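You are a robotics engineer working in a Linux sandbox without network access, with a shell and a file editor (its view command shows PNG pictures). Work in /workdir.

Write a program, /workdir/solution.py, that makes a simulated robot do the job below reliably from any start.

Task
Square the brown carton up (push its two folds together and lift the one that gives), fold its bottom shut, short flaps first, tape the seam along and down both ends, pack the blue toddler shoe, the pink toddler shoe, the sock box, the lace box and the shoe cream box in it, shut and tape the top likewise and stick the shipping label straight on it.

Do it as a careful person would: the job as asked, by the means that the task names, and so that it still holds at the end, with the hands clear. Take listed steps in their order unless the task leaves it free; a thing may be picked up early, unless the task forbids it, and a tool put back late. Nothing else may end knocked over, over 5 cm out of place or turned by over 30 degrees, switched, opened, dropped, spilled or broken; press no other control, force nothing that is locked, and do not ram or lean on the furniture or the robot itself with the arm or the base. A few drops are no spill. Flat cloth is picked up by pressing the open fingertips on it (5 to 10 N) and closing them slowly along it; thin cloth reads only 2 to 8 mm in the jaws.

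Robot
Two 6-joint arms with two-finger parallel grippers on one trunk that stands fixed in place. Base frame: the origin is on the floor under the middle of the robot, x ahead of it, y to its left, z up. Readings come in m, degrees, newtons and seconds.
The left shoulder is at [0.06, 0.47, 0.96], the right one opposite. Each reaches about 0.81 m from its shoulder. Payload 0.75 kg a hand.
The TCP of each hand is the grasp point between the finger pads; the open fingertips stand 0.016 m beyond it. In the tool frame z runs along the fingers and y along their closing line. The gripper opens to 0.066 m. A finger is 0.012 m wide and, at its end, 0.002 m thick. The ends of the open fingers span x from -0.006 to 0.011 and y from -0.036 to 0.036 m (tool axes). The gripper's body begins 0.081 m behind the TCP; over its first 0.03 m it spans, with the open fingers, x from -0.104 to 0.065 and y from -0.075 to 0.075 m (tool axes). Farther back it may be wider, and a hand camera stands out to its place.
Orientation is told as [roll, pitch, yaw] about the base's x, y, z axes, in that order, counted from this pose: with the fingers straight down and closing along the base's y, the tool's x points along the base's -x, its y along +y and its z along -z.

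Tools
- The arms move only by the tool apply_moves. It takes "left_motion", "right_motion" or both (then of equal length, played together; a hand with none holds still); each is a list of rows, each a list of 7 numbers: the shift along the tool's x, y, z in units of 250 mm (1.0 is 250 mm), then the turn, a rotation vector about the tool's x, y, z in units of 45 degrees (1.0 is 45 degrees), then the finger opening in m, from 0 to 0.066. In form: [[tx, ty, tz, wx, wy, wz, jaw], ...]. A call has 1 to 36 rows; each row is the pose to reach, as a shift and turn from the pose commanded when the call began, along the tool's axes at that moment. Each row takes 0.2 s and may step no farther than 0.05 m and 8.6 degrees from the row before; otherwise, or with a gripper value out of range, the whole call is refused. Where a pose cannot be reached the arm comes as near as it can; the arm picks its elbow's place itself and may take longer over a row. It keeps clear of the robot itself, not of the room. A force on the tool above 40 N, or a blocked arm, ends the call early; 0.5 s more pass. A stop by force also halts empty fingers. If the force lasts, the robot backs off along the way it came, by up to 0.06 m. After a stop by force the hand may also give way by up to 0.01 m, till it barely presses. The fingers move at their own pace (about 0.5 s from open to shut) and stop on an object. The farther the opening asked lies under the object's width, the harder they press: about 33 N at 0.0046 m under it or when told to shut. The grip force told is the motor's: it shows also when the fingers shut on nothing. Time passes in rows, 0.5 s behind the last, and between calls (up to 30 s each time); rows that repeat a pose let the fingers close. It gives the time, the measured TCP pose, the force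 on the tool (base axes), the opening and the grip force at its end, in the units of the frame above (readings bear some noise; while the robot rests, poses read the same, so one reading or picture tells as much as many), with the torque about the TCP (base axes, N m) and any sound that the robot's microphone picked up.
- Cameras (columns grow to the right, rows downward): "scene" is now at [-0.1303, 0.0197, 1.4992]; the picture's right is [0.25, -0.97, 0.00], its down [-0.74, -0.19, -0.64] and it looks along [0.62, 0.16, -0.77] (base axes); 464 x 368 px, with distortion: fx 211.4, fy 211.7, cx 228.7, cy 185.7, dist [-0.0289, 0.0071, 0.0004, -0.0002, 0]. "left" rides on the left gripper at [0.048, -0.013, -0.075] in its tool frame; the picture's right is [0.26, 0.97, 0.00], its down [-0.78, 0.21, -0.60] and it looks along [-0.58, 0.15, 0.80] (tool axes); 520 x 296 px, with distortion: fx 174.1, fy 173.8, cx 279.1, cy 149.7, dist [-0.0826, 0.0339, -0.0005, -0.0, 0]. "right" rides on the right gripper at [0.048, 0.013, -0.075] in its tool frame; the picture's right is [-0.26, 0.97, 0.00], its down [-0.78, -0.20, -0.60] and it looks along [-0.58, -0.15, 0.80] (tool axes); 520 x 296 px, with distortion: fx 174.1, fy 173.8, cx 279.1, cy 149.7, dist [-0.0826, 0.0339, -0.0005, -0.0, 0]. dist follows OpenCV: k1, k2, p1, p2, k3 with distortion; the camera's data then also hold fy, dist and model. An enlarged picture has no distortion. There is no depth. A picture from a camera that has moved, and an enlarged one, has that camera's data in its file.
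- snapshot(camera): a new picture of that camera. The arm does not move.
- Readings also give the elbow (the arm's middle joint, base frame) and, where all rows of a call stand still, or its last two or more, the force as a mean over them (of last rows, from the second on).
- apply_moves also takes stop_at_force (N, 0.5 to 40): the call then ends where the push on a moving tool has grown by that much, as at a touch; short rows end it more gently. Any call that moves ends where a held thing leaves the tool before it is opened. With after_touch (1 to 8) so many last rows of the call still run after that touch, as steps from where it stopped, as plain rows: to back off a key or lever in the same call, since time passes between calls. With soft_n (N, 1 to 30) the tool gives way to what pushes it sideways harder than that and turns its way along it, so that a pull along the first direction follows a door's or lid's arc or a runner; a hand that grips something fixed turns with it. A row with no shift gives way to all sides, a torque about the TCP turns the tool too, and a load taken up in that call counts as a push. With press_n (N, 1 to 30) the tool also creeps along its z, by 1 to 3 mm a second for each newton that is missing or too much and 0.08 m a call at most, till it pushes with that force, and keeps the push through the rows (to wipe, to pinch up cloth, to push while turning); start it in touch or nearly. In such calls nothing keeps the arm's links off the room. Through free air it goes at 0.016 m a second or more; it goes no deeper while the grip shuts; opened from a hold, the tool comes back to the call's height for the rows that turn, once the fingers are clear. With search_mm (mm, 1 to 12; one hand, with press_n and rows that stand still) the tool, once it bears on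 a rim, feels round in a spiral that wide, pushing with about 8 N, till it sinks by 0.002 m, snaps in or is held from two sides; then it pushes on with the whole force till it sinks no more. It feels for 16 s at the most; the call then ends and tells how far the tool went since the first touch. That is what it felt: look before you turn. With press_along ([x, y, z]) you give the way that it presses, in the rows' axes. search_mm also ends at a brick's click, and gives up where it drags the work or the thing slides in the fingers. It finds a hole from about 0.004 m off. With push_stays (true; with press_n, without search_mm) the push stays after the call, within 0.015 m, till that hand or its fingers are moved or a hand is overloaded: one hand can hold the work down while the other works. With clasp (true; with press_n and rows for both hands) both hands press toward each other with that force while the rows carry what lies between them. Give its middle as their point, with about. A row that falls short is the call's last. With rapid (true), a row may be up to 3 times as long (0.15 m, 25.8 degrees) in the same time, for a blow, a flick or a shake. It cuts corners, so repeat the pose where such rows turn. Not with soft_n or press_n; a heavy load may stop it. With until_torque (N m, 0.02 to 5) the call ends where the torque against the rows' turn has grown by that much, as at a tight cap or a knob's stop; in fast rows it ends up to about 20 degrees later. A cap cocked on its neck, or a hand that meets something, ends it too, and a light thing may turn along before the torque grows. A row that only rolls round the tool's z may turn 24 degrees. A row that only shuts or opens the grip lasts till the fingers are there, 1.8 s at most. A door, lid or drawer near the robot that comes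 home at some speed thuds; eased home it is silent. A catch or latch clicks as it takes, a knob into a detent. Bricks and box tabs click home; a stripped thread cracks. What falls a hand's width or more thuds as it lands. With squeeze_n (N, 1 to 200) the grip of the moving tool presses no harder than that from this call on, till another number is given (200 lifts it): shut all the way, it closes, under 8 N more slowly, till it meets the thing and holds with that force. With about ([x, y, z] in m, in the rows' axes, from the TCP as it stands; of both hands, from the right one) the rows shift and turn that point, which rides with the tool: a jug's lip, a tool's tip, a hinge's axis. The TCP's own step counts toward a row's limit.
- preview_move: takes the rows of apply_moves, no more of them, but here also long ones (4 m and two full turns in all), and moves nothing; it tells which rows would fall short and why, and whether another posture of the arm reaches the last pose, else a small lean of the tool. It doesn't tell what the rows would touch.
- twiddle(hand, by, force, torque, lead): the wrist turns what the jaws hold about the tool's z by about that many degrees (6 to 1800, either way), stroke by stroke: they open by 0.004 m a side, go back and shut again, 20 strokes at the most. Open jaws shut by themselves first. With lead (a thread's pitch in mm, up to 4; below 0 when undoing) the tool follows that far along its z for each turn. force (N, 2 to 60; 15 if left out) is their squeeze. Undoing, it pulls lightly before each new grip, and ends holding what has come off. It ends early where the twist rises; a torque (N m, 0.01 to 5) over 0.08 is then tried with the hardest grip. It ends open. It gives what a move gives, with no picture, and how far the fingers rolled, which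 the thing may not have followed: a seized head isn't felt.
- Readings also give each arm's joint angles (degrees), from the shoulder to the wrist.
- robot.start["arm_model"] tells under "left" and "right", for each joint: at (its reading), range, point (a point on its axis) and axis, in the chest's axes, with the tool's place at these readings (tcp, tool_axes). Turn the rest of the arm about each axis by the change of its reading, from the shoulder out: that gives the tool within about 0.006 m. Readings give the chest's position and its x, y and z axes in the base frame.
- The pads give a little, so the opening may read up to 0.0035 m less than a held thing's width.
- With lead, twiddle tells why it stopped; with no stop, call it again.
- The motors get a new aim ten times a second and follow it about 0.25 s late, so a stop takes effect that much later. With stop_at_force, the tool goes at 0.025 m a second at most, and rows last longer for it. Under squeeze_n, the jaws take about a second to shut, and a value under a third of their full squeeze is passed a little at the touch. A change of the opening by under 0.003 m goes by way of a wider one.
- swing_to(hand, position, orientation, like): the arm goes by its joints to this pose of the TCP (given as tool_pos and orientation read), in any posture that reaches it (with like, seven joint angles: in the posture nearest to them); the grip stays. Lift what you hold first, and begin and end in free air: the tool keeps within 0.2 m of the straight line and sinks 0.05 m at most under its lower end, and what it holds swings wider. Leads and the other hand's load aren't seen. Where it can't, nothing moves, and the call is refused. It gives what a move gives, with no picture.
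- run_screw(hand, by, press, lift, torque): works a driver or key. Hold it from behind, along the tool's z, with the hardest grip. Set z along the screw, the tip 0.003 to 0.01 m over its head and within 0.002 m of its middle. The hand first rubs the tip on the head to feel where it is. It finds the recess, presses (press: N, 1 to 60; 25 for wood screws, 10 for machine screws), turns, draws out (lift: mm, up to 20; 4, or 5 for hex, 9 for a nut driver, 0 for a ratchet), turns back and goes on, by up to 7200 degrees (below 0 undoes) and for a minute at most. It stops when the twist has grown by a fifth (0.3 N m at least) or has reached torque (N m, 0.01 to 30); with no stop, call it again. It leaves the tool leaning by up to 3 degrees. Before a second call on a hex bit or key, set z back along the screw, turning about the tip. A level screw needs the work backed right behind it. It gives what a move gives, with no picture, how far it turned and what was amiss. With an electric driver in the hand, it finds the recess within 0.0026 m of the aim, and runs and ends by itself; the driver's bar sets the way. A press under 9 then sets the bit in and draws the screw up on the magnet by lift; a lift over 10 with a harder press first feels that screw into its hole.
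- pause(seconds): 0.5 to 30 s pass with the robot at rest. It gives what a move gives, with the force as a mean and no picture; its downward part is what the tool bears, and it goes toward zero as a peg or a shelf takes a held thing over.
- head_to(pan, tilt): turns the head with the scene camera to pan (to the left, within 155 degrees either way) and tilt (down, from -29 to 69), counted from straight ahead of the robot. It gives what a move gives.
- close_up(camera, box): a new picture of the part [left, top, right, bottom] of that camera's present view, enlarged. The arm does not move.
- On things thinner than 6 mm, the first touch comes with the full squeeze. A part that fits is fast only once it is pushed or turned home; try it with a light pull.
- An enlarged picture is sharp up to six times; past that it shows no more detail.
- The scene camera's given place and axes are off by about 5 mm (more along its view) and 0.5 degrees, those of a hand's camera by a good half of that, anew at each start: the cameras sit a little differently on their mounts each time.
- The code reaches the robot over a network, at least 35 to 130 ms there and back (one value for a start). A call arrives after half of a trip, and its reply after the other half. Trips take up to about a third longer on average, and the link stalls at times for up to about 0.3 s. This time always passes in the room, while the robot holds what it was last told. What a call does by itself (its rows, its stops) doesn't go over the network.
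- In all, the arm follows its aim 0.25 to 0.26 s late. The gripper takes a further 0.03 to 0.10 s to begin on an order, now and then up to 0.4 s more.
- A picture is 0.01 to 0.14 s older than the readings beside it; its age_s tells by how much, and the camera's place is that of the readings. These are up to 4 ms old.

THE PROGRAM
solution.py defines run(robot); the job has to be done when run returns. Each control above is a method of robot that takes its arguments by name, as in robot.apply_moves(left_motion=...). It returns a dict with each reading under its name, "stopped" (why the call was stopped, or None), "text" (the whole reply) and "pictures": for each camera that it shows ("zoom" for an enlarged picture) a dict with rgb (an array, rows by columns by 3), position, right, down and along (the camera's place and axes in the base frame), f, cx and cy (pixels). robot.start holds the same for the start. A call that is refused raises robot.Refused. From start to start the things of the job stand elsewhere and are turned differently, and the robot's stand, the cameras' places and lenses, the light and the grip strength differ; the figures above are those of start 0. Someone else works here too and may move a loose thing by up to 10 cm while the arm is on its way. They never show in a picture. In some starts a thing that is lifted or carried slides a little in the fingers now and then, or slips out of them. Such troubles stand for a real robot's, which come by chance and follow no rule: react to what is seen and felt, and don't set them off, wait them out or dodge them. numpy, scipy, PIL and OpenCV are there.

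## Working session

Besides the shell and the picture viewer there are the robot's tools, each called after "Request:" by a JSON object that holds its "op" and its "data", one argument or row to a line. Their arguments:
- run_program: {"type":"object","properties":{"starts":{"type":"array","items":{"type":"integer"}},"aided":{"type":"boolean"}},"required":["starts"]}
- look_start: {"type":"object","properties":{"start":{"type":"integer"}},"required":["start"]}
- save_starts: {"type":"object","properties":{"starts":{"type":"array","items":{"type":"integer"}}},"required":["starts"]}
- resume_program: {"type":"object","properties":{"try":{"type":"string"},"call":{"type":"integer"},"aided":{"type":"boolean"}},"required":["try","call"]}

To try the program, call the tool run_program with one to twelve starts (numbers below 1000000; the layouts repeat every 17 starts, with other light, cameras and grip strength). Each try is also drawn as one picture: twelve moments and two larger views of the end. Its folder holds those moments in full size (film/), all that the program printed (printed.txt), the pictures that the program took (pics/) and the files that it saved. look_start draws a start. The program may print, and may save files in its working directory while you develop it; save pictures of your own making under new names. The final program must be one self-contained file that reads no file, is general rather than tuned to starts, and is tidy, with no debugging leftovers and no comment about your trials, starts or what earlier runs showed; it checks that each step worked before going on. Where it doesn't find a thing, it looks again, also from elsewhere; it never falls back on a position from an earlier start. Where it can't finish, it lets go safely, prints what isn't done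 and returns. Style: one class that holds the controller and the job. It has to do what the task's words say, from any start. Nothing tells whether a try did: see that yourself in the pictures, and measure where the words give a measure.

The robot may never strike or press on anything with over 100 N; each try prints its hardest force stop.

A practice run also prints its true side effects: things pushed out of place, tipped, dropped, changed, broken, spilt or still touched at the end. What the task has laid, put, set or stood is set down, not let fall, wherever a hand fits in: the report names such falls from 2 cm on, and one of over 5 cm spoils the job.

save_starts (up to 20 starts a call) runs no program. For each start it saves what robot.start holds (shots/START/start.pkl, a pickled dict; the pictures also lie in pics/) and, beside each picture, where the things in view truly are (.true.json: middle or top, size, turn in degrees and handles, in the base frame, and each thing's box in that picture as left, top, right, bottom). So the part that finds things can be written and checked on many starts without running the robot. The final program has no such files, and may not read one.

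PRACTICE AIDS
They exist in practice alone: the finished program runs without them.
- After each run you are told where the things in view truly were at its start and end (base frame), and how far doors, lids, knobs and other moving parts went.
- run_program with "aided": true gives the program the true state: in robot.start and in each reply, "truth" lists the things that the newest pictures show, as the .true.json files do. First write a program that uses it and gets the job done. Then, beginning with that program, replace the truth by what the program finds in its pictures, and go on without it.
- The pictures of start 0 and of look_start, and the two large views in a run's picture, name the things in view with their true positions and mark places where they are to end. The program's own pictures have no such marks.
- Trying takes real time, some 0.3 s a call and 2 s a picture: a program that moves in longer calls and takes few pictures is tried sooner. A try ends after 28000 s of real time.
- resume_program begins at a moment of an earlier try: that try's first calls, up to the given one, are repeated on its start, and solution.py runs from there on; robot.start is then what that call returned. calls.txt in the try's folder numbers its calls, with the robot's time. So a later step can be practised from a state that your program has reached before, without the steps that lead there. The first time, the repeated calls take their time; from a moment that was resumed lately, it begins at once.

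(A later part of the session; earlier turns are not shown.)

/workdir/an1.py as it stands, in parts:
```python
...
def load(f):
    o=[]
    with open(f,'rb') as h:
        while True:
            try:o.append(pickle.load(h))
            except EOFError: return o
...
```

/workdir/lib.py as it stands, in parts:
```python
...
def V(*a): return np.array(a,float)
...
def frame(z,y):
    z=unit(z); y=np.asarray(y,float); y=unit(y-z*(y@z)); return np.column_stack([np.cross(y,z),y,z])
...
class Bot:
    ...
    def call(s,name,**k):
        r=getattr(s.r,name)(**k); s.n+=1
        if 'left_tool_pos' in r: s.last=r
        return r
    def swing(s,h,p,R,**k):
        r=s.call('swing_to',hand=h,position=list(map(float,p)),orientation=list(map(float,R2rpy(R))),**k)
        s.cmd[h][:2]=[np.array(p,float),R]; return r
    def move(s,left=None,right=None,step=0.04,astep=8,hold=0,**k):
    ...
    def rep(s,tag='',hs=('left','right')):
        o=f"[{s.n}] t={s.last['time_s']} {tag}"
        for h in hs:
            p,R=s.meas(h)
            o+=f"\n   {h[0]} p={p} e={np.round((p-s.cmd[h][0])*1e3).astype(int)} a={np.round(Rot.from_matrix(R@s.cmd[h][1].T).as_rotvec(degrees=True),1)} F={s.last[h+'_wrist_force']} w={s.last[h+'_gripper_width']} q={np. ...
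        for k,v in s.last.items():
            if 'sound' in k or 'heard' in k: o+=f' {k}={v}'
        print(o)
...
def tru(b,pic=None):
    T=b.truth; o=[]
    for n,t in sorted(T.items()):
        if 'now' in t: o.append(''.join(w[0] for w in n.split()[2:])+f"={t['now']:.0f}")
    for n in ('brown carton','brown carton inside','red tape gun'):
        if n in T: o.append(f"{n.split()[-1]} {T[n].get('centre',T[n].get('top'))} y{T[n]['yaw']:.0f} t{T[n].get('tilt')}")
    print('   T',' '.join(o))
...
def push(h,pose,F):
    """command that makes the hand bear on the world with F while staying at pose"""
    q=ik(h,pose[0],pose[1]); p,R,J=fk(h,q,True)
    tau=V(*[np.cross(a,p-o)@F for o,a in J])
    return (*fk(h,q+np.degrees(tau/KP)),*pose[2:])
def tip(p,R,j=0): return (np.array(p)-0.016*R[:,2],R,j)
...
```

View /workdir/pics/a.png

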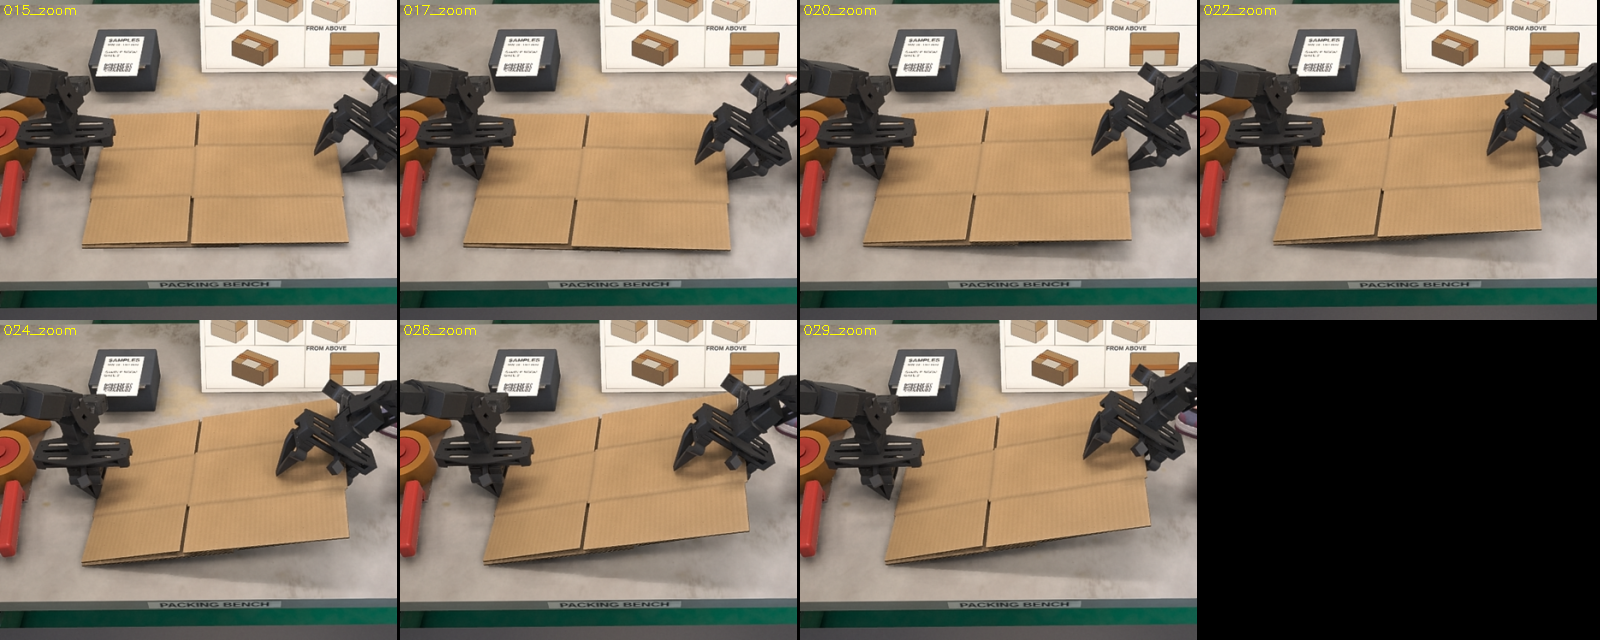

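```bash
cd /workdir; echo "KP[:]=[72,300,250,70,110,20]" >> lib.py; cat > solution.py <<'E'
import sys, os, time
sys.path.insert(0,'/workdir')
from lib import *
def run(robot):
    b=Bot(robot); t0=time.time()
    C=V(0.45,0.07,0.8)
    def see(tag): b.rep(tag); b.at(C,0.65); tru(b)
    x=0.455
    RL=frame(V(0,0,-1),Y); RR=frame(V(0,0.55,-1),-X)
    def low(p): return tip(p,RR,0.05)
    b.move(left=tip((x,0.275,0.85),RL,0),right=low((x,-0.185,0.85)))
    b.swing('left',*tip((x,0.275,0.8),RL)[:2]); b.swing('right',*low((x,-0.185,0.8))[:2])
    L=tip((x,0.265,0.739),RL,0)
    b.move(left=L,right=low((x,-0.185,0.748)),step=0.015)
    def arc(a,r=0.165): return low((x,0.015-r*np.cos(np.radians(a)),0.748+r*np.sin(np.radians(a))))
    b.move(left=L,right=arc(0),step=0.005)
    for f,a in ((8,0),(10,14),(14,14),(18,16),(22,18)):
        b.move(left=push('left',L,-f*0.7*Y),right=push('right',arc(a),f*Y),step=0.01); see(f)
        if b.truth.get('brown carton left wall',{'now':0})['now']>15: break
    b.move(left=L,right=arc(45,0.155),step=0.01); see('35')
E
```

```text
(no output)
```

Request:
{"op": "run_program", "data": {
  "starts": [14],
  "aided": true
}}

```text
start 14: the program ran to its end; ended at 17 s after 17 calls; force stops 0; side effects: pk carton right is still touched; pk carton back is still touched; pk carton left is still touched; picture: runs/012_start14/film.png
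truly, at the start (base frame, m): blue toddler shoe middle [0.444, -0.457, 0.781], turned 1.0 degrees; brown carton inside top [0.405, 0.13, 0.828], turned -90.0 degrees; pink toddler shoe middle [0.594, -0.331, 0.781], turned -108.0 degrees; sock box middle [0.459, -0.301, 0.756], turned 68.0 degrees; lace box middle [0.327, -0.352, 0.752], turned -81.0 degrees; shoe cream box middle [0.485, -0.392, 0.757], turned -89.0 degrees; shipping label middle [0.685, 0.235, 0.815], turned -90.0 degrees; brown carton back bottom flap middle [0.356, -0.04, 0.752], turned to 0.0 degrees (shut 90.0, open 0.0); brown carton front bottom flap middle [0.356, 0.13, 0.742], turned to 0.0 degrees (shut 90.0, open 0.0); brown carton right wall middle [0.455, -0.08, 0.745], turned to 2.0 degrees (shut 90.0, open 0.0); brown carton right bottom flap middle [0.36, -0.08, 0.745], turned to -0.0 degrees (shut 90.0, open 0.0); brown carton left bottom flap middle [0.36, 0.17, 0.749], turned to 0.0 degrees (shut 90.0, open 0.0); brown carton back wall middle [0.455, -0.04, 0.752], turned to 178.0 degrees (shut 90.0, open 0.0); brown carton left wall middle [0.455, 0.17, 0.749], turned to 2.0 degrees (shut 90.0, open 0.0); brown carton back top flap middle [0.554, -0.04, 0.752], turned to 0.0 degrees (shut 90.0, open 0.0); brown carton front top flap middle [0.554, 0.13, 0.742], turned to 0.0 degrees (shut 90.0, open 0.0)
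truly, at the end (base frame, m): brown carton middle [0.462, 0.147, 0.742], turned -91.0 degrees; blue toddler shoe middle [0.444, -0.457, 0.781], turned 1.0 degrees; brown carton inside top [0.413, 0.148, 0.829], turned -91.0 degrees; pink toddler shoe middle [0.594, -0.331, 0.781], turned -108.0 degrees; sock box middle [0.459, -0.301, 0.756], turned 68.0 degrees; lace box middle [0.327, -0.352, 0.752], turned -81.0 degrees; shoe cream box middle [0.485, -0.392, 0.757], turned -89.0 degrees; shipping label middle [0.685, 0.235, 0.815], turned -90.0 degrees; brown carton left wall middle [0.463, 0.202, 0.793], turned to 33.7 degrees (shut 90.0, open 0.0); brown carton right wall middle [0.459, -0.05, 0.789], turned to 33.7 degrees (shut 90.0, open 0.0); brown carton left bottom flap middle [0.368, 0.204, 0.793], turned to 0.0 degrees (shut 90.0, open 0.0); brown carton right top flap middle [0.554, -0.051, 0.789], turned to -0.0 degrees (shut 90.0, open 0.0); brown carton left top flap middle [0.558, 0.201, 0.793], turned to 0.0 degrees (shut 90.0, open 0.0); brown carton back wall middle [0.46, 0.006, 0.84], turned to 146.3 degrees (shut 90.0, open 0.0); brown carton right bottom flap middle [0.364, -0.048, 0.789], turned to -0.0 degrees (shut 90.0, open 0.0); red tape gun middle [0.474, 0.409, 0.769], turned 10.0 degrees
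truly, parts that move: brown carton back bottom flap turns from 90 (shut) to 0 (open) degrees: 0 at the start, 0 to 0 on the way, 0 at the end; brown carton front bottom flap turns from 90 (shut) to 0 (open) degrees: 0 at the start, 0 to 0 on the way, 0 at the end; brown carton right wall turns from 90 (shut) to 0 (open) degrees: 2 at the start, 2 to 33.7 on the way, 33.7 at the end; brown carton right bottom flap turns from 90 (shut) to 0 (open) degrees: -0 at the start, -0 to -0 on the way, -0 at the end; brown carton left bottom flap turns from 90 (shut) to 0 (open) degrees: 0 at the start, 0 to 0 on the way, 0 at the end; brown carton back wall turns from 90 (shut) to 0 (open) degrees: 178 at the start, 146.3 to 178 on the way, 146.3 at the end; brown carton left wall turns from 90 (shut) to 0 (open) degrees: 2 at the start, 2 to 33.7 on the way, 33.7 at the end; brown carton back top flap turns from 90 (shut) to 0 (open) degrees: 0 at the start, 0 to 0 on the way, 0 at the end
[6] 8
 l p=[0.451 0.269 0.755] e=[ 1 19 -2] dq=[ 2.  0. -0.7 0.8 -0.9 -0.1] F=[-7.2, 7.8, 13.6] w=0.0
 r p=[ 0.451 -0.156 0.759] e=[ 8 -18 -7] dq=[ 2.1 -0.5 -0.5 0.8 0.3 -0.4] F=[-2.0, -6.0, 5.4] w=0.0504
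   T btf=0 bw=178 fbf=0 lbf=0 ltf=0 lw=2 rbf=-0 rw=2 inside [0.409, 0.151, 0.829] y-93 tNone gun [0.474, 0.409, 0.769] y10 t0
[8] 10
 l p=[0.451 0.269 0.755] e=[ 2 23 -2] dq=[ 2.3 -0. -0.7 0.9 -1.  0.3] F=[-6.8, 12.1, 12.3] w=0.0
 r p=[ 0.444 -0.156 0.781] e=[ 5 -28 -26] dq=[ 2.7 -2.3 -1.  1.2 0.2 -0.7] F=[0.4, -9.0, -3.1] w=0.0502
   T btf=0 bw=178 fbf=0 lbf=0 ltf=0 lw=2 rbf=-0 rw=2 inside [0.407, 0.155, 0.835] y-94 tNone gun [0.474, 0.409, 0.769] y10 t0
[10] 14
 l p=[0.452 0.269 0.755] e=[ 5 30 -3] dq=[ 3.1 -0.2 -0.8 1.5 -1.3 0.1] F=[-5.7, 13.2, 13.1] w=0.0
 r p=[ 0.445 -0.155 0.781] e=[ 12 -37 -27] dq=[ 4. -2.3 -1.1 1.7 0.2 -0.8] F=[2.1, -13.0, -2.5] w=0.0504
   T btf=0 bw=178 fbf=0 lbf=0 ltf=0 lw=2 rbf=-0 rw=2 inside [0.407, 0.155, 0.835] y-94 tNone gun [0.474, 0.409, 0.769] y10 t0
[12] 18
 l p=[0.452 0.269 0.755] e=[ 7 37 -4] dq=[ 4. -0.2 -0.8 1.8 -1.4 0.1] F=[-6.7, 16.5, 12.5] w=0.0
 r p=[ 0.445 -0.155 0.784] e=[ 20 -48 -31] dq=[ 5.3 -2.6 -1.2 2.  0.3 -0.8] F=[1.8, -19.4, -1.5] w=0.0504
   T btf=0 bw=178 fbf=0 lbf=0 ltf=0 lw=2 rbf=-0 rw=2 inside [0.407, 0.156, 0.836] y-93 tNone gun [0.474, 0.409, 0.769] y10 t0
[14] 22
 l p=[0.452 0.269 0.755] e=[10 44 -5] dq=[ 4.9 -0.3 -0.9 2.2 -1.5 0.2] F=[-8.2, 19.3, 11.9] w=0.0
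 r p=[ 0.446 -0.155 0.789] e=[ 28 -58 -34] dq=[ 6.8 -2.8 -1.4 2.4 0.2 -0.6] F=[1.3, -24.4, -1.3] w=0.0504
   T btf=0 bw=178 fbf=0 lbf=0 ltf=0 lw=2 rbf=-0 rw=2 inside [0.408, 0.157, 0.838] y-93 tNone gun [0.474, 0.409, 0.769] y10 t0
[16] 35
 l p=[0.452 0.27 0.754] e=[-3 5 -1] dq=[ 0.2 0. -0.3 0.3 -0.7 0.3] F=[-2.2, 2.6, 14.3] w=0.0
 r p=[ 0.465 -0.13  0.849] e=[ 10 -27 -22] dq=[ 2.9 -1.8 -0.9 0.8 -0.5 0.5] F=[-1.0, -9.2, 0.7] w=0.05
   T bw=146 lbf=0 ltf=0 lw=34 rbf=-0 rtf=-0 rw=34 carton [0.462, 0.147, 0.742] y-91 t0 inside [0.413, 0.148, 0.829] y-91 tNone gun [0.474, 0.409, 0.769] y10 t0
```

```bash
cd /workdir; cat >> lib.py <<'E'
def _call(s,name,**k):
    r=getattr(s.r,name)(**k); s.n+=1
    if 'left_tool_pos' in r: s.last=r
    if r.get('truth'): s.truth={t['name']:t for t in r['truth']}
    for k,v in r.items():
        if 'reach' in k or 'sound' in k or 'hear' in k: print('!!',s.n,k[:20],v)
    return r
Bot.call=_call
def resync(b,run):
    import glob
    with open(glob.glob('/workdir/runs/%03d*'%run)[0]+'/log.pkl','rb') as f:
        try:
            while True:
                c,r=pickle.load(f)
                if r['time_s']<=b.last['time_s']+0.01: b.cmd=c
        except EOFError: pass
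E
cat > solution.py <<'E'
import sys, os, time
sys.path.insert(0,'/workdir')
from lib import *
def run(robot):
    b=Bot(robot); resync(b,12)
    C=V(0.45,0.07,0.8)
    def ang(): return b.truth.get('brown carton left wall',{'now':0})['now']
    def see(tag): print(tag,ang(),b.truth['brown carton inside']['top'],b.last['right_tool_pos'],b.last['right_wrist_force'])
    x=0.455
    RL=frame(V(0,0,-1),Y); RR=frame(V(0,0.55,-1),-X)
    def low(p): return tip(p,RR,0.05)
    L=tip((x,0.265,0.739),RL,0)
    b.at(C,0.65)
    f=10
    for a in range(6,28,2):
        P=low((x,0.27-0.42*np.cos(np.radians(a)),0.748+0.42*np.sin(np.radians(a))))
        b.move(left=push('left',L,-f*0.7*Y),right=push('right',P,f*Y),step=0.01); see(a)
        if a in (10,16): b.at(V(*b.last['right_tool_pos']),0.3)
        if ang()>15: break
    b.at(C,0.65)
    if ang()<15: return
    def arc(a,r=0.165): return low((x,0.02-r*np.cos(np.radians(a)),0.748+r*np.sin(np.radians(a))))
    L=tip((x,0.28,0.745),frame(V(0,-0.6,-1),Y),0)
    for A in (60,90,105,120):
        b.move(left=L,right=[arc(a,0.16) for a in range(45,A+1,5)],step=0.02); see(A)
        b.move(right=[arc(a,0.16) for a in range(A,44,-5)],step=0.02); see('back')
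    b.at(C,0.65)
E
```

```text
(no output)
```

Request:
{"op": "resume_program", "data": {
  "try": "012_start14",
  "call": 8,
  "aided": true
}}

```text
start 14: the program ran to its end; ended at 23 s after 16 calls; force stops 0; side effects: pk carton right is still touched; pk carton left is still touched; picture: runs/013_start14/film.png
truly, at the start (base frame, m): blue toddler shoe middle [0.444, -0.457, 0.781], turned 1.0 degrees; brown carton inside top [0.405, 0.13, 0.828], turned -90.0 degrees; pink toddler shoe middle [0.594, -0.331, 0.781], turned -108.0 degrees; sock box middle [0.459, -0.301, 0.756], turned 68.0 degrees; lace box middle [0.327, -0.352, 0.752], turned -81.0 degrees; shoe cream box middle [0.485, -0.392, 0.757], turned -89.0 degrees; shipping label middle [0.685, 0.235, 0.815], turned -90.0 degrees; brown carton back bottom flap middle [0.356, -0.04, 0.752], turned to 0.0 degrees (shut 90.0, open 0.0); brown carton front bottom flap middle [0.356, 0.13, 0.742], turned to 0.0 degrees (shut 90.0, open 0.0); brown carton right wall middle [0.455, -0.08, 0.745], turned to 2.0 degrees (shut 90.0, open 0.0); brown carton right bottom flap middle [0.36, -0.08, 0.745], turned to -0.0 degrees (shut 90.0, open 0.0); brown carton left bottom flap middle [0.36, 0.17, 0.749], turned to 0.0 degrees (shut 90.0, open 0.0); brown carton back wall middle [0.455, -0.04, 0.752], turned to 178.0 degrees (shut 90.0, open 0.0); brown carton left wall middle [0.455, 0.17, 0.749], turned to 2.0 degrees (shut 90.0, open 0.0); brown carton back top flap middle [0.554, -0.04, 0.752], turned to 0.0 degrees (shut 90.0, open 0.0); brown carton front top flap middle [0.554, 0.13, 0.742], turned to 0.0 degrees (shut 90.0, open 0.0)
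truly, at the end (base frame, m): blue toddler shoe middle [0.444, -0.457, 0.781], turned 1.0 degrees; brown carton inside top [0.41, 0.195, 0.872], turned -93.0 degrees; pink toddler shoe middle [0.594, -0.331, 0.781], turned -108.0 degrees; sock box middle [0.459, -0.301, 0.756], turned 68.0 degrees; lace box middle [0.327, -0.352, 0.752], turned -81.0 degrees; shoe cream box middle [0.485, -0.392, 0.757], turned -89.0 degrees; shipping label middle [0.685, 0.235, 0.815], turned -90.0 degrees; brown carton left wall middle [0.46, 0.196, 0.783], turned to 2.0 degrees (shut 90.0, open 0.0); brown carton right wall middle [0.45, -0.034, 0.882], turned to 2.0 degrees (shut 90.0, open 0.0); brown carton left bottom flap middle [0.366, 0.2, 0.782], turned to 0.0 degrees (shut 90.0, open 0.0); brown carton right top flap middle [0.544, -0.038, 0.882], turned to -0.0 degrees (shut 90.0, open 0.0); brown carton left top flap middle [0.555, 0.192, 0.783], turned to 0.0 degrees (shut 90.0, open 0.0); brown carton back wall middle [0.451, 0.006, 0.872], turned to 178.0 degrees (shut 90.0, open 0.0); brown carton right bottom flap middle [0.355, -0.029, 0.881], turned to -0.0 degrees (shut 90.0, open 0.0); red tape gun middle [0.474, 0.409, 0.769], turned 10.0 degrees; brown carton front bottom flap middle [0.36, 0.161, 0.793], turned to 0.0 degrees (shut 90.0, open 0.0)
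truly, parts that move: brown carton back bottom flap turns from 90 (shut) to 0 (open) degrees: 0 at the start, 0 to 0 on the way, 0 at the end; brown carton front bottom flap turns from 90 (shut) to 0 (open) degrees: 0 at the start, 0 to 0 on the way, 0 at the end; brown carton right wall turns from 90 (shut) to 0 (open) degrees: 2 at the start, 2 to 2 on the way, 2 at the end; brown carton right bottom flap turns from 90 (shut) to 0 (open) degrees: -0 at the start, -0 to -0 on the way, -0 at the end; brown carton left bottom flap turns from 90 (shut) to 0 (open) degrees: 0 at the start, 0 to 0 on the way, 0 at the end; brown carton back wall turns from 90 (shut) to 0 (open) degrees: 178 at the start, 178 to 178 on the way, 178 at the end; brown carton left wall turns from 90 (shut) to 0 (open) degrees: 2 at the start, 2 to 2 on the way, 2 at the end; brown carton back top flap turns from 90 (shut) to 0 (open) degrees: 0 at the start, 0 to 0 on the way, 0 at the end
6 2.0 [0.407, 0.156, 0.837] [0.4447, -0.1554, 0.7851] [2.6, -8.5, -3.5]
8 2.0 [0.407, 0.159, 0.841] [0.4447, -0.1545, 0.7996] [0.9, -7.4, -2.9]
10 2.0 [0.408, 0.162, 0.844] [0.4463, -0.1525, 0.8128] [0.5, -7.5, -2.7]
12 2.0 [0.408, 0.166, 0.848] [0.4471, -0.1502, 0.8271] [0.8, -8.0, -3.0]
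14 2.0 [0.408, 0.17, 0.852] [0.4471, -0.1473, 0.8434] [0.8, -8.4, -1.7]
16 2.0 [0.409, 0.174, 0.856] [0.4482, -0.1436, 0.8585] [0.6, -7.4, -1.0]
18 2.0 [0.409, 0.177, 0.859] [0.45, -0.14, 0.8723] [0.2, -10.9, 0.1]
20 2.0 [0.409, 0.181, 0.863] [0.4499, -0.1356, 0.8863] [-0.6, -10.5, -0.4]
22 2.0 [0.409, 0.186, 0.866] [0.4508, -0.1304, 0.9007] [-0.7, -10.7, 0.2]
24 2.0 [0.41, 0.19, 0.869] [0.4524, -0.1249, 0.9146] [-1.0, -11.8, 0.4]
26 2.0 [0.41, 0.195, 0.872] [0.4526, -0.1188, 0.9293] [0.5, -11.3, 1.5]
```

```bash
cd /workdir; python3 mont.py - 4 400 'g:pics/*zoom.png'
```

```text
/workdir/runs/013_start14 4 (320, 1600, 3)
```

View /workdir/pics/a.png

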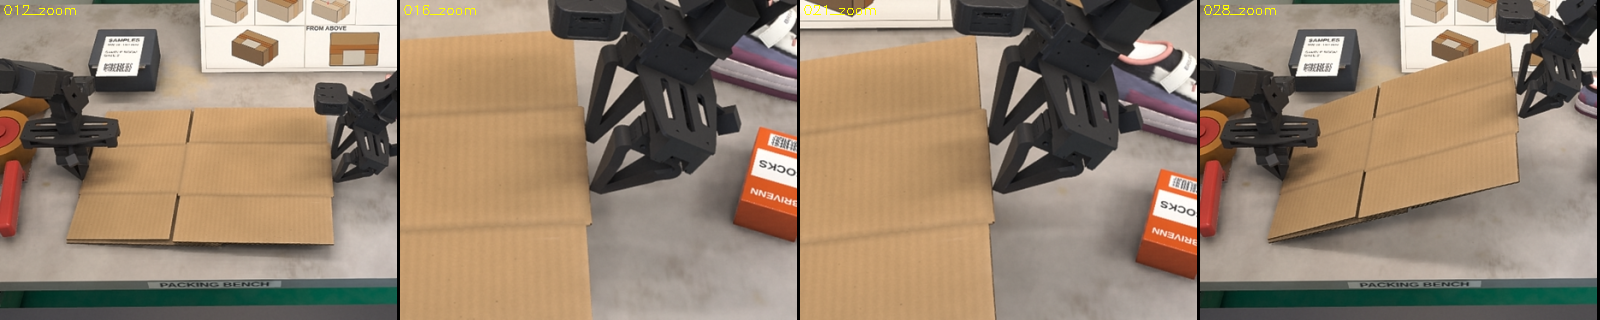

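```bash
cd /workdir; cat > solution.py <<'E'
import sys, os, time
sys.path.insert(0,'/workdir')
from lib import *
def run(robot):
    b=Bot(robot); resync(b,12)
    C=V(0.45,0.13,0.83)
    def ang(): return b.truth.get('brown carton left wall',{'now':0})['now']
    def see(tag): print(tag,ang(),b.truth['brown carton inside']['top'],b.last['right_tool_pos'],b.last['right_wrist_force'])
    x=0.46
    RR=frame(V(0,1,-1),-X)
    def low(p): return tip(p,RR,0.05)
    b.at(C,0.65)
    def arc(a,r=0.165): return low((x,0.02-r*np.cos(np.radians(a)),0.753+r*np.sin(np.radians(a))))
    L=tip((x,0.275,0.742),frame(V(0,-0.6,-1),X),0)
    b.move(left=L,right=arc(40,0.172)); see('L')
    for A in (65,90,105,120):
        b.move(right=[arc(a,0.16) for a in range(45,A+1,5)],step=0.02); see(A)
        b.move(right=[arc(a,0.16) for a in range(A,34,-5)],step=0.02); see('back')
        if A>100: b.at(C,0.65)
    b.call('pause',seconds=10); see('wait')
E
```

```text
(no output)
```

Request:
{"op": "resume_program", "data": {
  "try": "012_start14",
  "call": 16,
  "aided": true
}}

```text
start 14: the program ran to its end; ended at 56 s after 14 calls; force stops 0; side effects: pk carton right is still touched; picture: runs/014_start14/film.png
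truly, at the start (base frame, m): blue toddler shoe middle [0.444, -0.457, 0.781], turned 1.0 degrees; brown carton inside top [0.405, 0.13, 0.828], turned -90.0 degrees; pink toddler shoe middle [0.594, -0.331, 0.781], turned -108.0 degrees; sock box middle [0.459, -0.301, 0.756], turned 68.0 degrees; lace box middle [0.327, -0.352, 0.752], turned -81.0 degrees; shoe cream box middle [0.485, -0.392, 0.757], turned -89.0 degrees; shipping label middle [0.685, 0.235, 0.815], turned -90.0 degrees; brown carton back bottom flap middle [0.356, -0.04, 0.752], turned to 0.0 degrees (shut 90.0, open 0.0); brown carton front bottom flap middle [0.356, 0.13, 0.742], turned to 0.0 degrees (shut 90.0, open 0.0); brown carton right wall middle [0.455, -0.08, 0.745], turned to 2.0 degrees (shut 90.0, open 0.0); brown carton right bottom flap middle [0.36, -0.08, 0.745], turned to -0.0 degrees (shut 90.0, open 0.0); brown carton left bottom flap middle [0.36, 0.17, 0.749], turned to 0.0 degrees (shut 90.0, open 0.0); brown carton back wall middle [0.455, -0.04, 0.752], turned to 178.0 degrees (shut 90.0, open 0.0); brown carton left wall middle [0.455, 0.17, 0.749], turned to 2.0 degrees (shut 90.0, open 0.0); brown carton back top flap middle [0.554, -0.04, 0.752], turned to 0.0 degrees (shut 90.0, open 0.0); brown carton front top flap middle [0.554, 0.13, 0.742], turned to 0.0 degrees (shut 90.0, open 0.0)
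truly, at the end (base frame, m): brown carton middle [0.483, 0.149, 0.742], turned -92.0 degrees; blue toddler shoe middle [0.444, -0.457, 0.781], turned 1.0 degrees; brown carton inside top [0.433, 0.15, 0.828], turned -92.0 degrees; pink toddler shoe middle [0.594, -0.331, 0.781], turned -108.0 degrees; sock box middle [0.459, -0.301, 0.756], turned 68.0 degrees; lace box middle [0.327, -0.352, 0.752], turned -81.0 degrees; shoe cream box middle [0.485, -0.392, 0.757], turned -89.0 degrees; shipping label middle [0.685, 0.235, 0.815], turned -90.0 degrees; brown carton left wall middle [0.484, 0.206, 0.796], turned to 36.3 degrees (shut 90.0, open 0.0); brown carton right wall middle [0.476, -0.046, 0.793], turned to 36.3 degrees (shut 90.0, open 0.0); brown carton left bottom flap middle [0.39, 0.21, 0.796], turned to 0.0 degrees (shut 90.0, open 0.0); brown carton right bottom flap middle [0.381, -0.042, 0.792], turned to -0.0 degrees (shut 90.0, open 0.0); red tape gun middle [0.476, 0.413, 0.769], turned 9.0 degrees; brown carton back wall middle [0.478, 0.012, 0.846], turned to 143.7 degrees (shut 90.0, open 0.0); brown carton left top flap middle [0.579, 0.204, 0.796], turned to -1.2 degrees (shut 90.0, open 0.0); brown carton right top flap middle [0.571, -0.049, 0.792], turned to -0.0 degrees (shut 90.0, open 0.0)
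truly, parts that move: brown carton back bottom flap turns from 90 (shut) to 0 (open) degrees: 0 at the start, 0 to 0 on the way, 0 at the end; brown carton front bottom flap turns from 90 (shut) to 0 (open) degrees: 0 at the start, 0 to 0 on the way, 0 at the end; brown carton right wall turns from 90 (shut) to 0 (open) degrees: 2 at the start, 2 to 88.6 on the way, 36.3 at the end; brown carton right bottom flap turns from 90 (shut) to 0 (open) degrees: -0 at the start, -0 to -0 on the way, -0 at the end; brown carton left bottom flap turns from 90 (shut) to 0 (open) degrees: 0 at the start, 0 to 0 on the way, 0 at the end; brown carton back wall turns from 90 (shut) to 0 (open) degrees: 178 at the start, 91.4 to 178 on the way, 143.7 at the end; brown carton left wall turns from 90 (shut) to 0 (open) degrees: 2 at the start, 2 to 88.6 on the way, 36.3 at the end; brown carton back top flap turns from 90 (shut) to 0 (open) degrees: 0 at the start, 0 to 0 on the way, 0 at the end
L 34.0 [0.415, 0.151, 0.834] [0.4594, -0.1285, 0.8566] [4.0, -0.3, -1.3]
65 60.9 [0.417, 0.15, 0.831] [0.4663, -0.0736, 0.9002] [-4.5, -7.4, 3.9]
back 36.2 [0.416, 0.151, 0.83] [0.462, -0.1256, 0.8515] [0.5, -1.3, 2.3]
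90 82.7 [0.423, 0.154, 0.831] [0.4749, -0.0085, 0.9224] [-7.2, -14.0, 7.1]
back 35.2 [0.418, 0.157, 0.828] [0.4563, -0.1223, 0.8519] [0.7, 0.8, 1.6]
105 88.6 [0.439, 0.157, 0.828] [0.4957, 0.0141, 0.9251] [-9.6, -24.6, 15.2]
back 36.9 [0.43, 0.154, 0.828] [0.4557, -0.1218, 0.8482] [1.4, 0.7, 0.9]
120 51.9 [0.444, 0.227, 0.878] [0.4933, 0.0553, 0.9025] [-6.5, -22.0, 9.7]
back 37.1 [0.433, 0.15, 0.828] [0.4539, -0.1226, 0.8441] [2.2, 0.9, -0.3]
wait 36.3 [0.433, 0.15, 0.828] [0.4537, -0.1236, 0.8433] [1.5, 0.6, -0.1]
```

```bash
cd /workdir; python3 mont.py - 3 400 'g:pics/*zoom.png'
```

```text
/workdir/runs/014_start14 3 (320, 1200, 3)
```

View /workdir/pics/a.png

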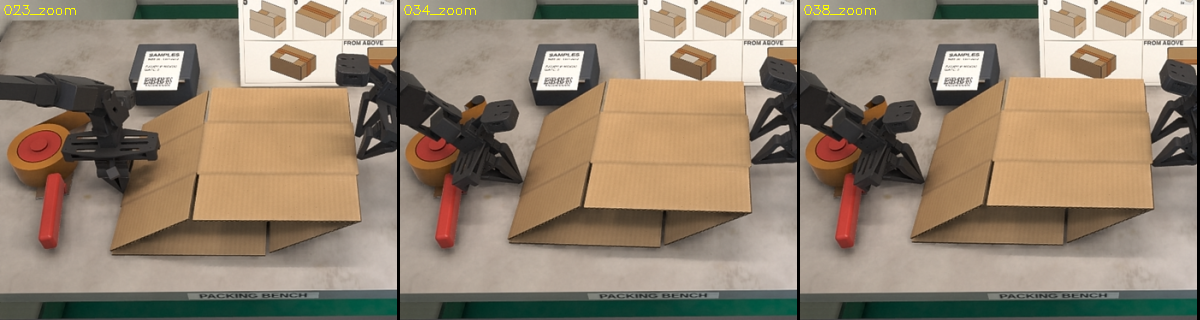

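```bash
cd /workdir; cat > solution.py <<'E'
import sys, os, time
sys.path.insert(0,'/workdir')
from lib import *
def run(robot):
    b=Bot(robot); resync(b,12)
    C=V(0.45,0.10,0.83)
    def ang(): return [b.truth[f'brown carton {w} wall']['now'] for w in ('left','right','back') if f'brown carton {w} wall' in b.truth][:1]
    def see(tag): print(b.n,tag,ang(),b.truth['brown carton inside']['top'],b.last['right_tool_pos'],b.last['right_wrist_force'])
    x=0.46
    RR=frame(V(0,1,-1),-X)
    def low(p): return tip(p,RR,0.05)
    b.at(C,0.65)
    def arc(a,r=0.165,y=0.02): return low((x,y-r*np.cos(np.radians(a)),0.753+r*np.sin(np.radians(a))))
    RL=frame(V(0,-2.7,-1),Y)
    b.move(left=tip((x,0.275,0.745),frame(V(0,-0.8,-1),Y),0),right=arc(40,0.172))
    b.move(left=tip((x,0.27,0.79),RL,0),right=arc(75,0.17),step=0.02); see('L')
    x=0.42
    b.move(left=tip((x,0.15,0.785),RL,0),right=arc(75,0.17,-0.1),step=0.02); see('L')
    b.move(right=[arc(a,0.17,-0.1) for a in range(75,116,5)],step=0.02); see(115)
    b.at(C,0.65)
    b.move(left=[tip((x,0.15,0.785),RL,0),tip((x,0.2,0.81),RL,0),tip((x,0.33,0.85),RL,0)],right=[arc(a,0.165,-0.1) for a in (118,120,122)],step=0.02); see(125)
    for A in (125,140,165):
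        b.move(right=[arc(a,0.165,-0.1) for a in range(120,A+1,5)],step=0.02); see(A)
    b.at(C,0.65)
    for A in range(150,29,-15):
        b.move(right=[arc(A,0.17,-0.1)],step=0.02); see(A)
    b.at(C,0.65)
    b.call('pause',seconds=20); see('wait')
E
```

```text
(no output)
```

Request:
{"op": "resume_program", "data": {
  "try": "012_start14",
  "call": 16,
  "aided": true
}}

```text
start 14: the program ran to its end; ended at 65 s after 23 calls; force stops 1, the hardest at 40 N; side effects: none; picture: runs/015_start14/film.png
truly, at the start (base frame, m): blue toddler shoe middle [0.444, -0.457, 0.781], turned 1.0 degrees; brown carton inside top [0.405, 0.13, 0.828], turned -90.0 degrees; pink toddler shoe middle [0.594, -0.331, 0.781], turned -108.0 degrees; sock box middle [0.459, -0.301, 0.756], turned 68.0 degrees; lace box middle [0.327, -0.352, 0.752], turned -81.0 degrees; shoe cream box middle [0.485, -0.392, 0.757], turned -89.0 degrees; shipping label middle [0.685, 0.235, 0.815], turned -90.0 degrees; brown carton back bottom flap middle [0.356, -0.04, 0.752], turned to 0.0 degrees (shut 90.0, open 0.0); brown carton front bottom flap middle [0.356, 0.13, 0.742], turned to 0.0 degrees (shut 90.0, open 0.0); brown carton right wall middle [0.455, -0.08, 0.745], turned to 2.0 degrees (shut 90.0, open 0.0); brown carton right bottom flap middle [0.36, -0.08, 0.745], turned to -0.0 degrees (shut 90.0, open 0.0); brown carton left bottom flap middle [0.36, 0.17, 0.749], turned to 0.0 degrees (shut 90.0, open 0.0); brown carton back wall middle [0.455, -0.04, 0.752], turned to 178.0 degrees (shut 90.0, open 0.0); brown carton left wall middle [0.455, 0.17, 0.749], turned to 2.0 degrees (shut 90.0, open 0.0); brown carton back top flap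 middle [0.554, -0.04, 0.752], turned to 0.0 degrees (shut 90.0, open 0.0); brown carton front top flap middle [0.554, 0.13, 0.742], turned to 0.0 degrees (shut 90.0, open 0.0)
truly, at the end (base frame, m): brown carton middle [0.473, 0.093, 0.742], turned -92.0 degrees; blue toddler shoe middle [0.444, -0.457, 0.781], turned 1.0 degrees; pink toddler shoe middle [0.594, -0.331, 0.781], turned -108.0 degrees; sock box middle [0.459, -0.301, 0.756], turned 68.0 degrees; lace box middle [0.327, -0.352, 0.752], turned -81.0 degrees; shoe cream box middle [0.485, -0.392, 0.757], turned -89.0 degrees; shipping label middle [0.685, 0.235, 0.815], turned -90.0 degrees; brown carton left wall middle [0.477, 0.211, 0.828], turned to 84.1 degrees (shut 90.0, open 0.0); brown carton left bottom flap middle [0.382, 0.214, 0.828], turned to 0.0 degrees (shut 90.0, open 0.0); red tape gun middle [0.497, 0.423, 0.769], turned 16.0 degrees; brown carton left top flap middle [0.572, 0.208, 0.828], turned to 0.3 degrees (shut 90.0, open 0.0); brown carton right wall middle [0.469, -0.043, 0.828], turned to 84.1 degrees (shut 90.0, open 0.0); brown carton right bottom flap middle [0.374, -0.039, 0.828], turned to 1.5 degrees (shut 90.0, open 0.0); brown carton right top flap middle [0.564, -0.046, 0.828], turned to -0.0 degrees (shut 90.0, open 0.0); brown carton back wall middle [0.473, 0.075, 0.915], turned to 95.9 degrees (shut 90.0, open 0.0); brown carton back bottom flap middle [0.374, 0.079, 0.915], turned to 0.0 degrees (shut 90.0, open 0.0)
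truly, parts that move: brown carton back bottom flap turns from 90 (shut) to 0 (open) degrees: 0 at the start, 0 to 0 on the way, 0 at the end; brown carton front bottom flap turns from 90 (shut) to 0 (open) degrees: 0 at the start, 0 to 0.1 on the way, 0.1 at the end; brown carton right wall turns from 90 (shut) to 0 (open) degrees: 2 at the start, 2 to 135 on the way, 84.1 at the end; brown carton right bottom flap turns from 90 (shut) to 0 (open) degrees: -0 at the start, -0 to 2.2 on the way, 1.5 at the end; brown carton left bottom flap turns from 90 (shut) to 0 (open) degrees: 0 at the start, 0 to 0 on the way, 0 at the end; brown carton back wall turns from 90 (shut) to 0 (open) degrees: 178 at the start, 45 to 178 on the way, 95.9 at the end; brown carton left wall turns from 90 (shut) to 0 (open) degrees: 2 at the start, 2 to 135 on the way, 84.1 at the end; brown carton back top flap turns from 90 (shut) to 0 (open) degrees: 0 at the start, 0 to 0 on the way, 0 at the end
STOP 4 stopped in row 5 (left hand): the force on the tool passed its limit at 40 N (the readings are from after the stop); the commanded pose is now the measured one
4 L [65.7] [0.444, 0.131, 0.863] [0.4677, -0.0898, 0.889] [3.2, -0.7, 0.0]
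5 L [81.8] [0.408, 0.022, 0.86] [0.4194, -0.154, 0.9242] [4.5, 1.6, -0.1]
6 115 [121.2] [0.406, 0.02, 0.857] [0.4184, -0.0427, 0.9216] [-3.3, -4.3, 1.1]
8 125 [115.2] [0.405, 0.042, 0.828] [0.4191, -0.0266, 0.9078] [-3.2, -4.8, 1.0]
9 125 [117.8] [0.405, 0.043, 0.828] [0.42, -0.0195, 0.9037] [-4.0, -4.9, 0.6]
10 140 [132.1] [0.407, 0.047, 0.828] [0.4183, 0.0129, 0.8738] [-2.7, -4.6, 1.8]
11 165 [135.0] [0.426, 0.088, 0.828] [0.4356, 0.0534, 0.8619] [-8.8, -17.2, 28.9]
13 150 [134.9] [0.426, 0.087, 0.828] [0.4238, 0.0372, 0.8461] [5.0, 3.6, -0.9]
14 135 [115.9] [0.424, 0.094, 0.828] [0.4165, 0.0114, 0.8768] [4.6, 3.5, -2.9]
15 120 [99.0] [0.424, 0.094, 0.828] [0.4163, -0.0237, 0.9049] [4.1, 4.0, -0.9]
16 105 [86.0] [0.424, 0.094, 0.828] [0.4167, -0.0652, 0.9215] [4.5, 3.3, -2.0]
17 90 [84.1] [0.424, 0.094, 0.828] [0.4172, -0.1096, 0.9298] [3.5, 2.4, -1.5]
18 75 [84.1] [0.424, 0.094, 0.828] [0.4177, -0.1528, 0.9256] [4.3, 2.8, -0.9]
19 60 [84.1] [0.424, 0.094, 0.828] [0.4166, -0.1921, 0.9087] [4.3, 1.3, -1.5]
20 45 [84.1] [0.424, 0.094, 0.828] [0.417, -0.2268, 0.8895] [-0.4, 1.1, 1.1]
21 30 [84.1] [0.424, 0.094, 0.828] [0.4174, -0.2543, 0.855] [1.6, 1.4, 1.9]
23 wait [84.1] [0.424, 0.094, 0.828] [0.4161, -0.2554, 0.853] [-0.8, 0.8, 1.3]
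```

```bash
cd /workdir; python3 mont.py - 4 400 'g:pics/*zoom.png'
```

```text
/workdir/runs/015_start14 4 (320, 1600, 3)
```

View /workdir/pics/a.png

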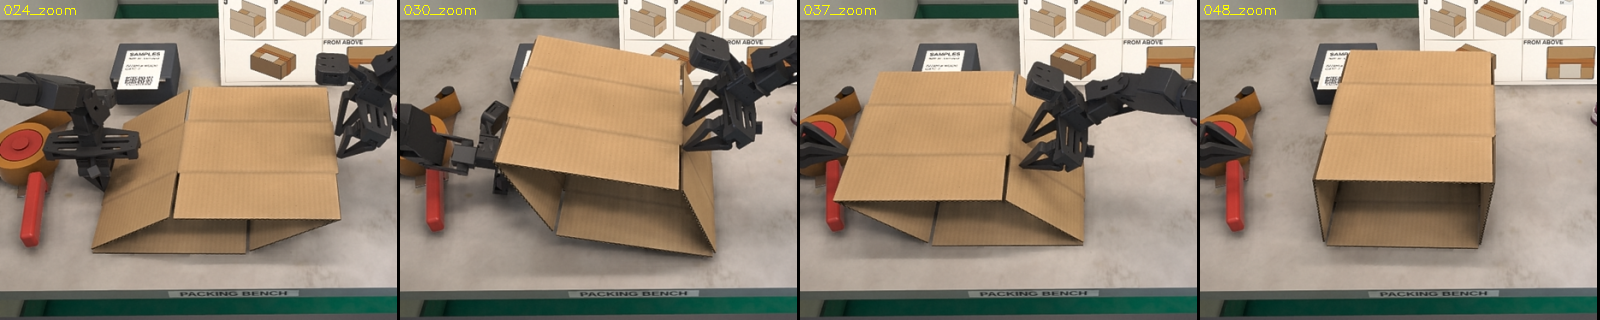

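```bash
cd /workdir; tail -2 runs/015_start14/calls.txt; cat > solution.py <<'E'
import sys, os, time
sys.path.insert(0,'/workdir')
from lib import *
def run(robot):
    b=Bot(robot); resync(b,15)
    C=V(0.45,0.10,0.83)
    def see(tag): print(tag,end=''); b.truth.pop('red tape gun',0); b.truth.pop('brown carton',0); tru(b)
    b.at(C,0.65)
    RL=frame(V(0,-0.3,-1),X)
    b.move(left=[tip((0.46,0.33,0.97),b.cmd['left'][1],0),tip((0.477,0.195,0.97),RL,0.066),tip((0.477,0.195,0.918),RL,0.066)])
    RR=frame(V(0.6,0.6,-0.3),V(-1,1,0))
    def arc(a,r=0.06): return tip(V(0.421,-0.043,0.85)+r*V(-np.cos(np.radians(a)),np.sin(np.radians(a)),0),RR,0)
    b.move(right=tip((0.38,-0.15,0.9),RR,0))
    for A in (45,90,135):
        b.move(right=[arc(a) for a in range(-15,A+1,15)],step=0.02); see(A)
        b.move(right=[arc(a) for a in range(A,-16,-15)],step=0.02); see('back')
    b.at(C,0.65)
    b.call('pause',seconds=10); see('wait')
    def arc(a,r=0.06): return tip(V(0.418,0.07,0.92)+r*V(-np.cos(np.radians(a)),0,-np.sin(np.radians(a))),RR,0)
    b.move(right=tip((0.33,-0.1,0.97),RR,0))
    for A in (45,90,120):
        b.move(right=[arc(a) for a in range(-30,A+1,15)],step=0.02); see(A)
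        if A==120: b.at(C,0.65); b.call('pause',seconds=20); see('wait')
        b.move(right=[arc(a) for a in range(A,-31,-15)],step=0.02); see('back')
    b.at(C,0.65)
E
```

```text
38 44.7 s close_up
39 65.3 s pause
```

Request:
{"op": "resume_program", "data": {
  "try": "015_start14",
  "call": 39,
  "aided": true
}}

```text
start 14: the program ran to its end; ended at 128 s after 22 calls; force stops 1, the hardest at 40 N; side effects: pk carton back is still touched; picture: runs/016_start14/film.png
truly, at the start (base frame, m): blue toddler shoe middle [0.444, -0.457, 0.781], turned 1.0 degrees; brown carton inside top [0.405, 0.13, 0.828], turned -90.0 degrees; pink toddler shoe middle [0.594, -0.331, 0.781], turned -108.0 degrees; sock box middle [0.459, -0.301, 0.756], turned 68.0 degrees; lace box middle [0.327, -0.352, 0.752], turned -81.0 degrees; shoe cream box middle [0.485, -0.392, 0.757], turned -89.0 degrees; shipping label middle [0.685, 0.235, 0.815], turned -90.0 degrees; brown carton back bottom flap middle [0.356, -0.04, 0.752], turned to 0.0 degrees (shut 90.0, open 0.0); brown carton front bottom flap middle [0.356, 0.13, 0.742], turned to 0.0 degrees (shut 90.0, open 0.0); brown carton right wall middle [0.455, -0.08, 0.745], turned to 2.0 degrees (shut 90.0, open 0.0); brown carton right bottom flap middle [0.36, -0.08, 0.745], turned to -0.0 degrees (shut 90.0, open 0.0); brown carton left bottom flap middle [0.36, 0.17, 0.749], turned to 0.0 degrees (shut 90.0, open 0.0); brown carton back wall middle [0.455, -0.04, 0.752], turned to 178.0 degrees (shut 90.0, open 0.0); brown carton left wall middle [0.455, 0.17, 0.749], turned to 2.0 degrees (shut 90.0, open 0.0); brown carton back top flap middle [0.554, -0.04, 0.752], turned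 to 0.0 degrees (shut 90.0, open 0.0); brown carton front top flap middle [0.554, 0.13, 0.742], turned to 0.0 degrees (shut 90.0, open 0.0)
truly, at the end (base frame, m): brown carton middle [0.473, 0.093, 0.742], turned -92.0 degrees; blue toddler shoe middle [0.444, -0.457, 0.781], turned 1.0 degrees; pink toddler shoe middle [0.594, -0.331, 0.781], turned -108.0 degrees; lace box middle [0.327, -0.352, 0.752], turned -81.0 degrees; shipping label middle [0.685, 0.235, 0.815], turned -90.0 degrees; brown carton left wall middle [0.477, 0.21, 0.828], turned to 83.5 degrees (shut 90.0, open 0.0); brown carton back wall middle [0.473, 0.074, 0.914], turned to 96.5 degrees (shut 90.0, open 0.0); brown carton left top flap middle [0.572, 0.207, 0.828], turned to 0.3 degrees (shut 90.0, open 0.0); brown carton left bottom flap middle [0.382, 0.213, 0.828], turned to 0.0 degrees (shut 90.0, open 0.0); brown carton back top flap middle [0.571, 0.071, 0.914], turned to 0.0 degrees (shut 90.0, open 0.0); brown carton back bottom flap middle [0.374, 0.077, 0.914], turned to 0.0 degrees (shut 90.0, open 0.0); brown carton right bottom flap middle [0.374, -0.039, 0.828], turned to 1.4 degrees (shut 90.0, open 0.0); brown carton front bottom flap middle [0.374, 0.096, 0.742], turned to 0.1 degrees (shut 90.0, open 0.0); brown carton right wall middle [0.469, -0.043, 0.828], turned to 83.5 degrees (shut 90.0, open 0.0); brown carton right top flap middle [0.564, -0.046, 0.828], turned to -0.0 degrees (shut 90.0, open 0.0); label feeder middle [0.711, 0.235, 0.777], turned -90.0 degrees
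truly, parts that move: brown carton back bottom flap turns from 90 (shut) to 0 (open) degrees: 0 at the start, 0 to 0 on the way, 0 at the end; brown carton front bottom flap turns from 90 (shut) to 0 (open) degrees: 0 at the start, 0 to 0.1 on the way, 0.1 at the end; brown carton right wall turns from 90 (shut) to 0 (open) degrees: 2 at the start, 2 to 135 on the way, 83.5 at the end; brown carton right bottom flap turns from 90 (shut) to 0 (open) degrees: -0 at the start, -0 to 2.2 on the way, 1.4 at the end; brown carton left bottom flap turns from 90 (shut) to 0 (open) degrees: 0 at the start, 0 to 0 on the way, 0 at the end; brown carton back wall turns from 90 (shut) to 0 (open) degrees: 178 at the start, 45 to 178 on the way, 96.5 at the end; brown carton left wall turns from 90 (shut) to 0 (open) degrees: 2 at the start, 2 to 135 on the way, 83.5 at the end; brown carton back top flap turns from 90 (shut) to 0 (open) degrees: 0 at the start, 0 to 0 on the way, 0 at the end
!! 4 right hand out of re row 7 (row 7: joint 6 at its end (1 is at the shoulder); short by 0.01 m and 4.0 degrees)
!! 5 right hand out of re row 1 (row 1: joint 6 at its end (1 is at the shoulder); short by 0.009 m and 1.0 degrees)
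45   T bbf=0 btf=0 bw=96 lbf=0 ltf=0 lw=84 rbf=2 rw=84 inside [0.424, 0.094, 0.828] y-92 tNone
back   T bbf=0 btf=0 bw=96 lbf=0 ltf=0 lw=84 rbf=2 rw=84 inside [0.424, 0.094, 0.828] y-92 tNone
90   T bbf=0 btf=0 bw=96 lbf=0 ltf=0 lw=84 rbf=2 rw=84 inside [0.424, 0.094, 0.828] y-92 tNone
back   T bbf=0 btf=0 bw=96 lbf=0 ltf=0 lw=84 rbf=2 rw=84 inside [0.424, 0.094, 0.828] y-92 tNone
135   T bbf=0 btf=0 bw=96 lbf=0 ltf=0 lw=84 rbf=2 rw=84 inside [0.424, 0.094, 0.828] y-92 tNone
back   T bbf=0 btf=0 bw=96 lbf=0 ltf=0 lw=84 rbf=2 rw=84 inside [0.424, 0.094, 0.828] y-92 tNone
wait   T bbf=0 btf=0 bw=96 lbf=0 ltf=0 lw=84 rbf=1 rw=84 inside [0.424, 0.094, 0.828] y-92 tNone
!! 14 right hand out of re row 7 (row 7: joint 4, 6 at its end (1 is at the shoulder); short by 0.019 m and 1.0 degrees)
45   T bbf=0 btf=0 bw=96 lbf=0 ltf=0 lw=84 rbf=1 rw=84 inside [0.424, 0.094, 0.828] y-92 tNone
!! 15 right hand out of re row 3 (row 3: joint 4, 6 at its end (1 is at the shoulder); short by 0.008 m and 1.0 degrees)
back   T bbf=0 btf=0 bw=96 fbf=0 lbf=0 ltf=0 lw=84 rbf=1 inside [0.424, 0.094, 0.828] y-92 tNone
90   T bbf=0 btf=0 bw=96 lbf=0 ltf=0 lw=84 rbf=1 rw=84 inside [0.424, 0.094, 0.829] y-92 tNone
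back   T bbf=0 btf=0 bw=96 fbf=0 lbf=0 ltf=0 lw=84 rbf=1 inside [0.424, 0.094, 0.828] y-92 tNone
!! 18 right hand out of re row 3 (row 3: joint 4, 6 at its end (1 is at the shoulder); short by 0.009 m and 1.0 degrees)
120   T bbf=0 btf=0 bw=96 fbf=0 lbf=0 ltf=0 lw=84 rbf=1 inside [0.424, 0.094, 0.828] y-92 tNone
wait   T bbf=0 btf=0 bw=96 fbf=0 lbf=0 ltf=0 lw=84 rbf=1 inside [0.424, 0.094, 0.828] y-92 tNone
!! 21 right hand out of re row 2 (row 2: joint 4, 6 at its end (1 is at the shoulder); short by 0.009 m and 0.0 degrees)
back   T bbf=0 btf=0 bw=96 fbf=0 lbf=0 ltf=0 lw=84 rbf=1 inside [0.424, 0.094, 0.828] y-92 tNone
```

```bash
cd /workdir; python3 mont.py - 4 400 'g:pics/*zoom.png'
```

```text
/workdir/runs/016_start14 4 (320, 1600, 3)
```

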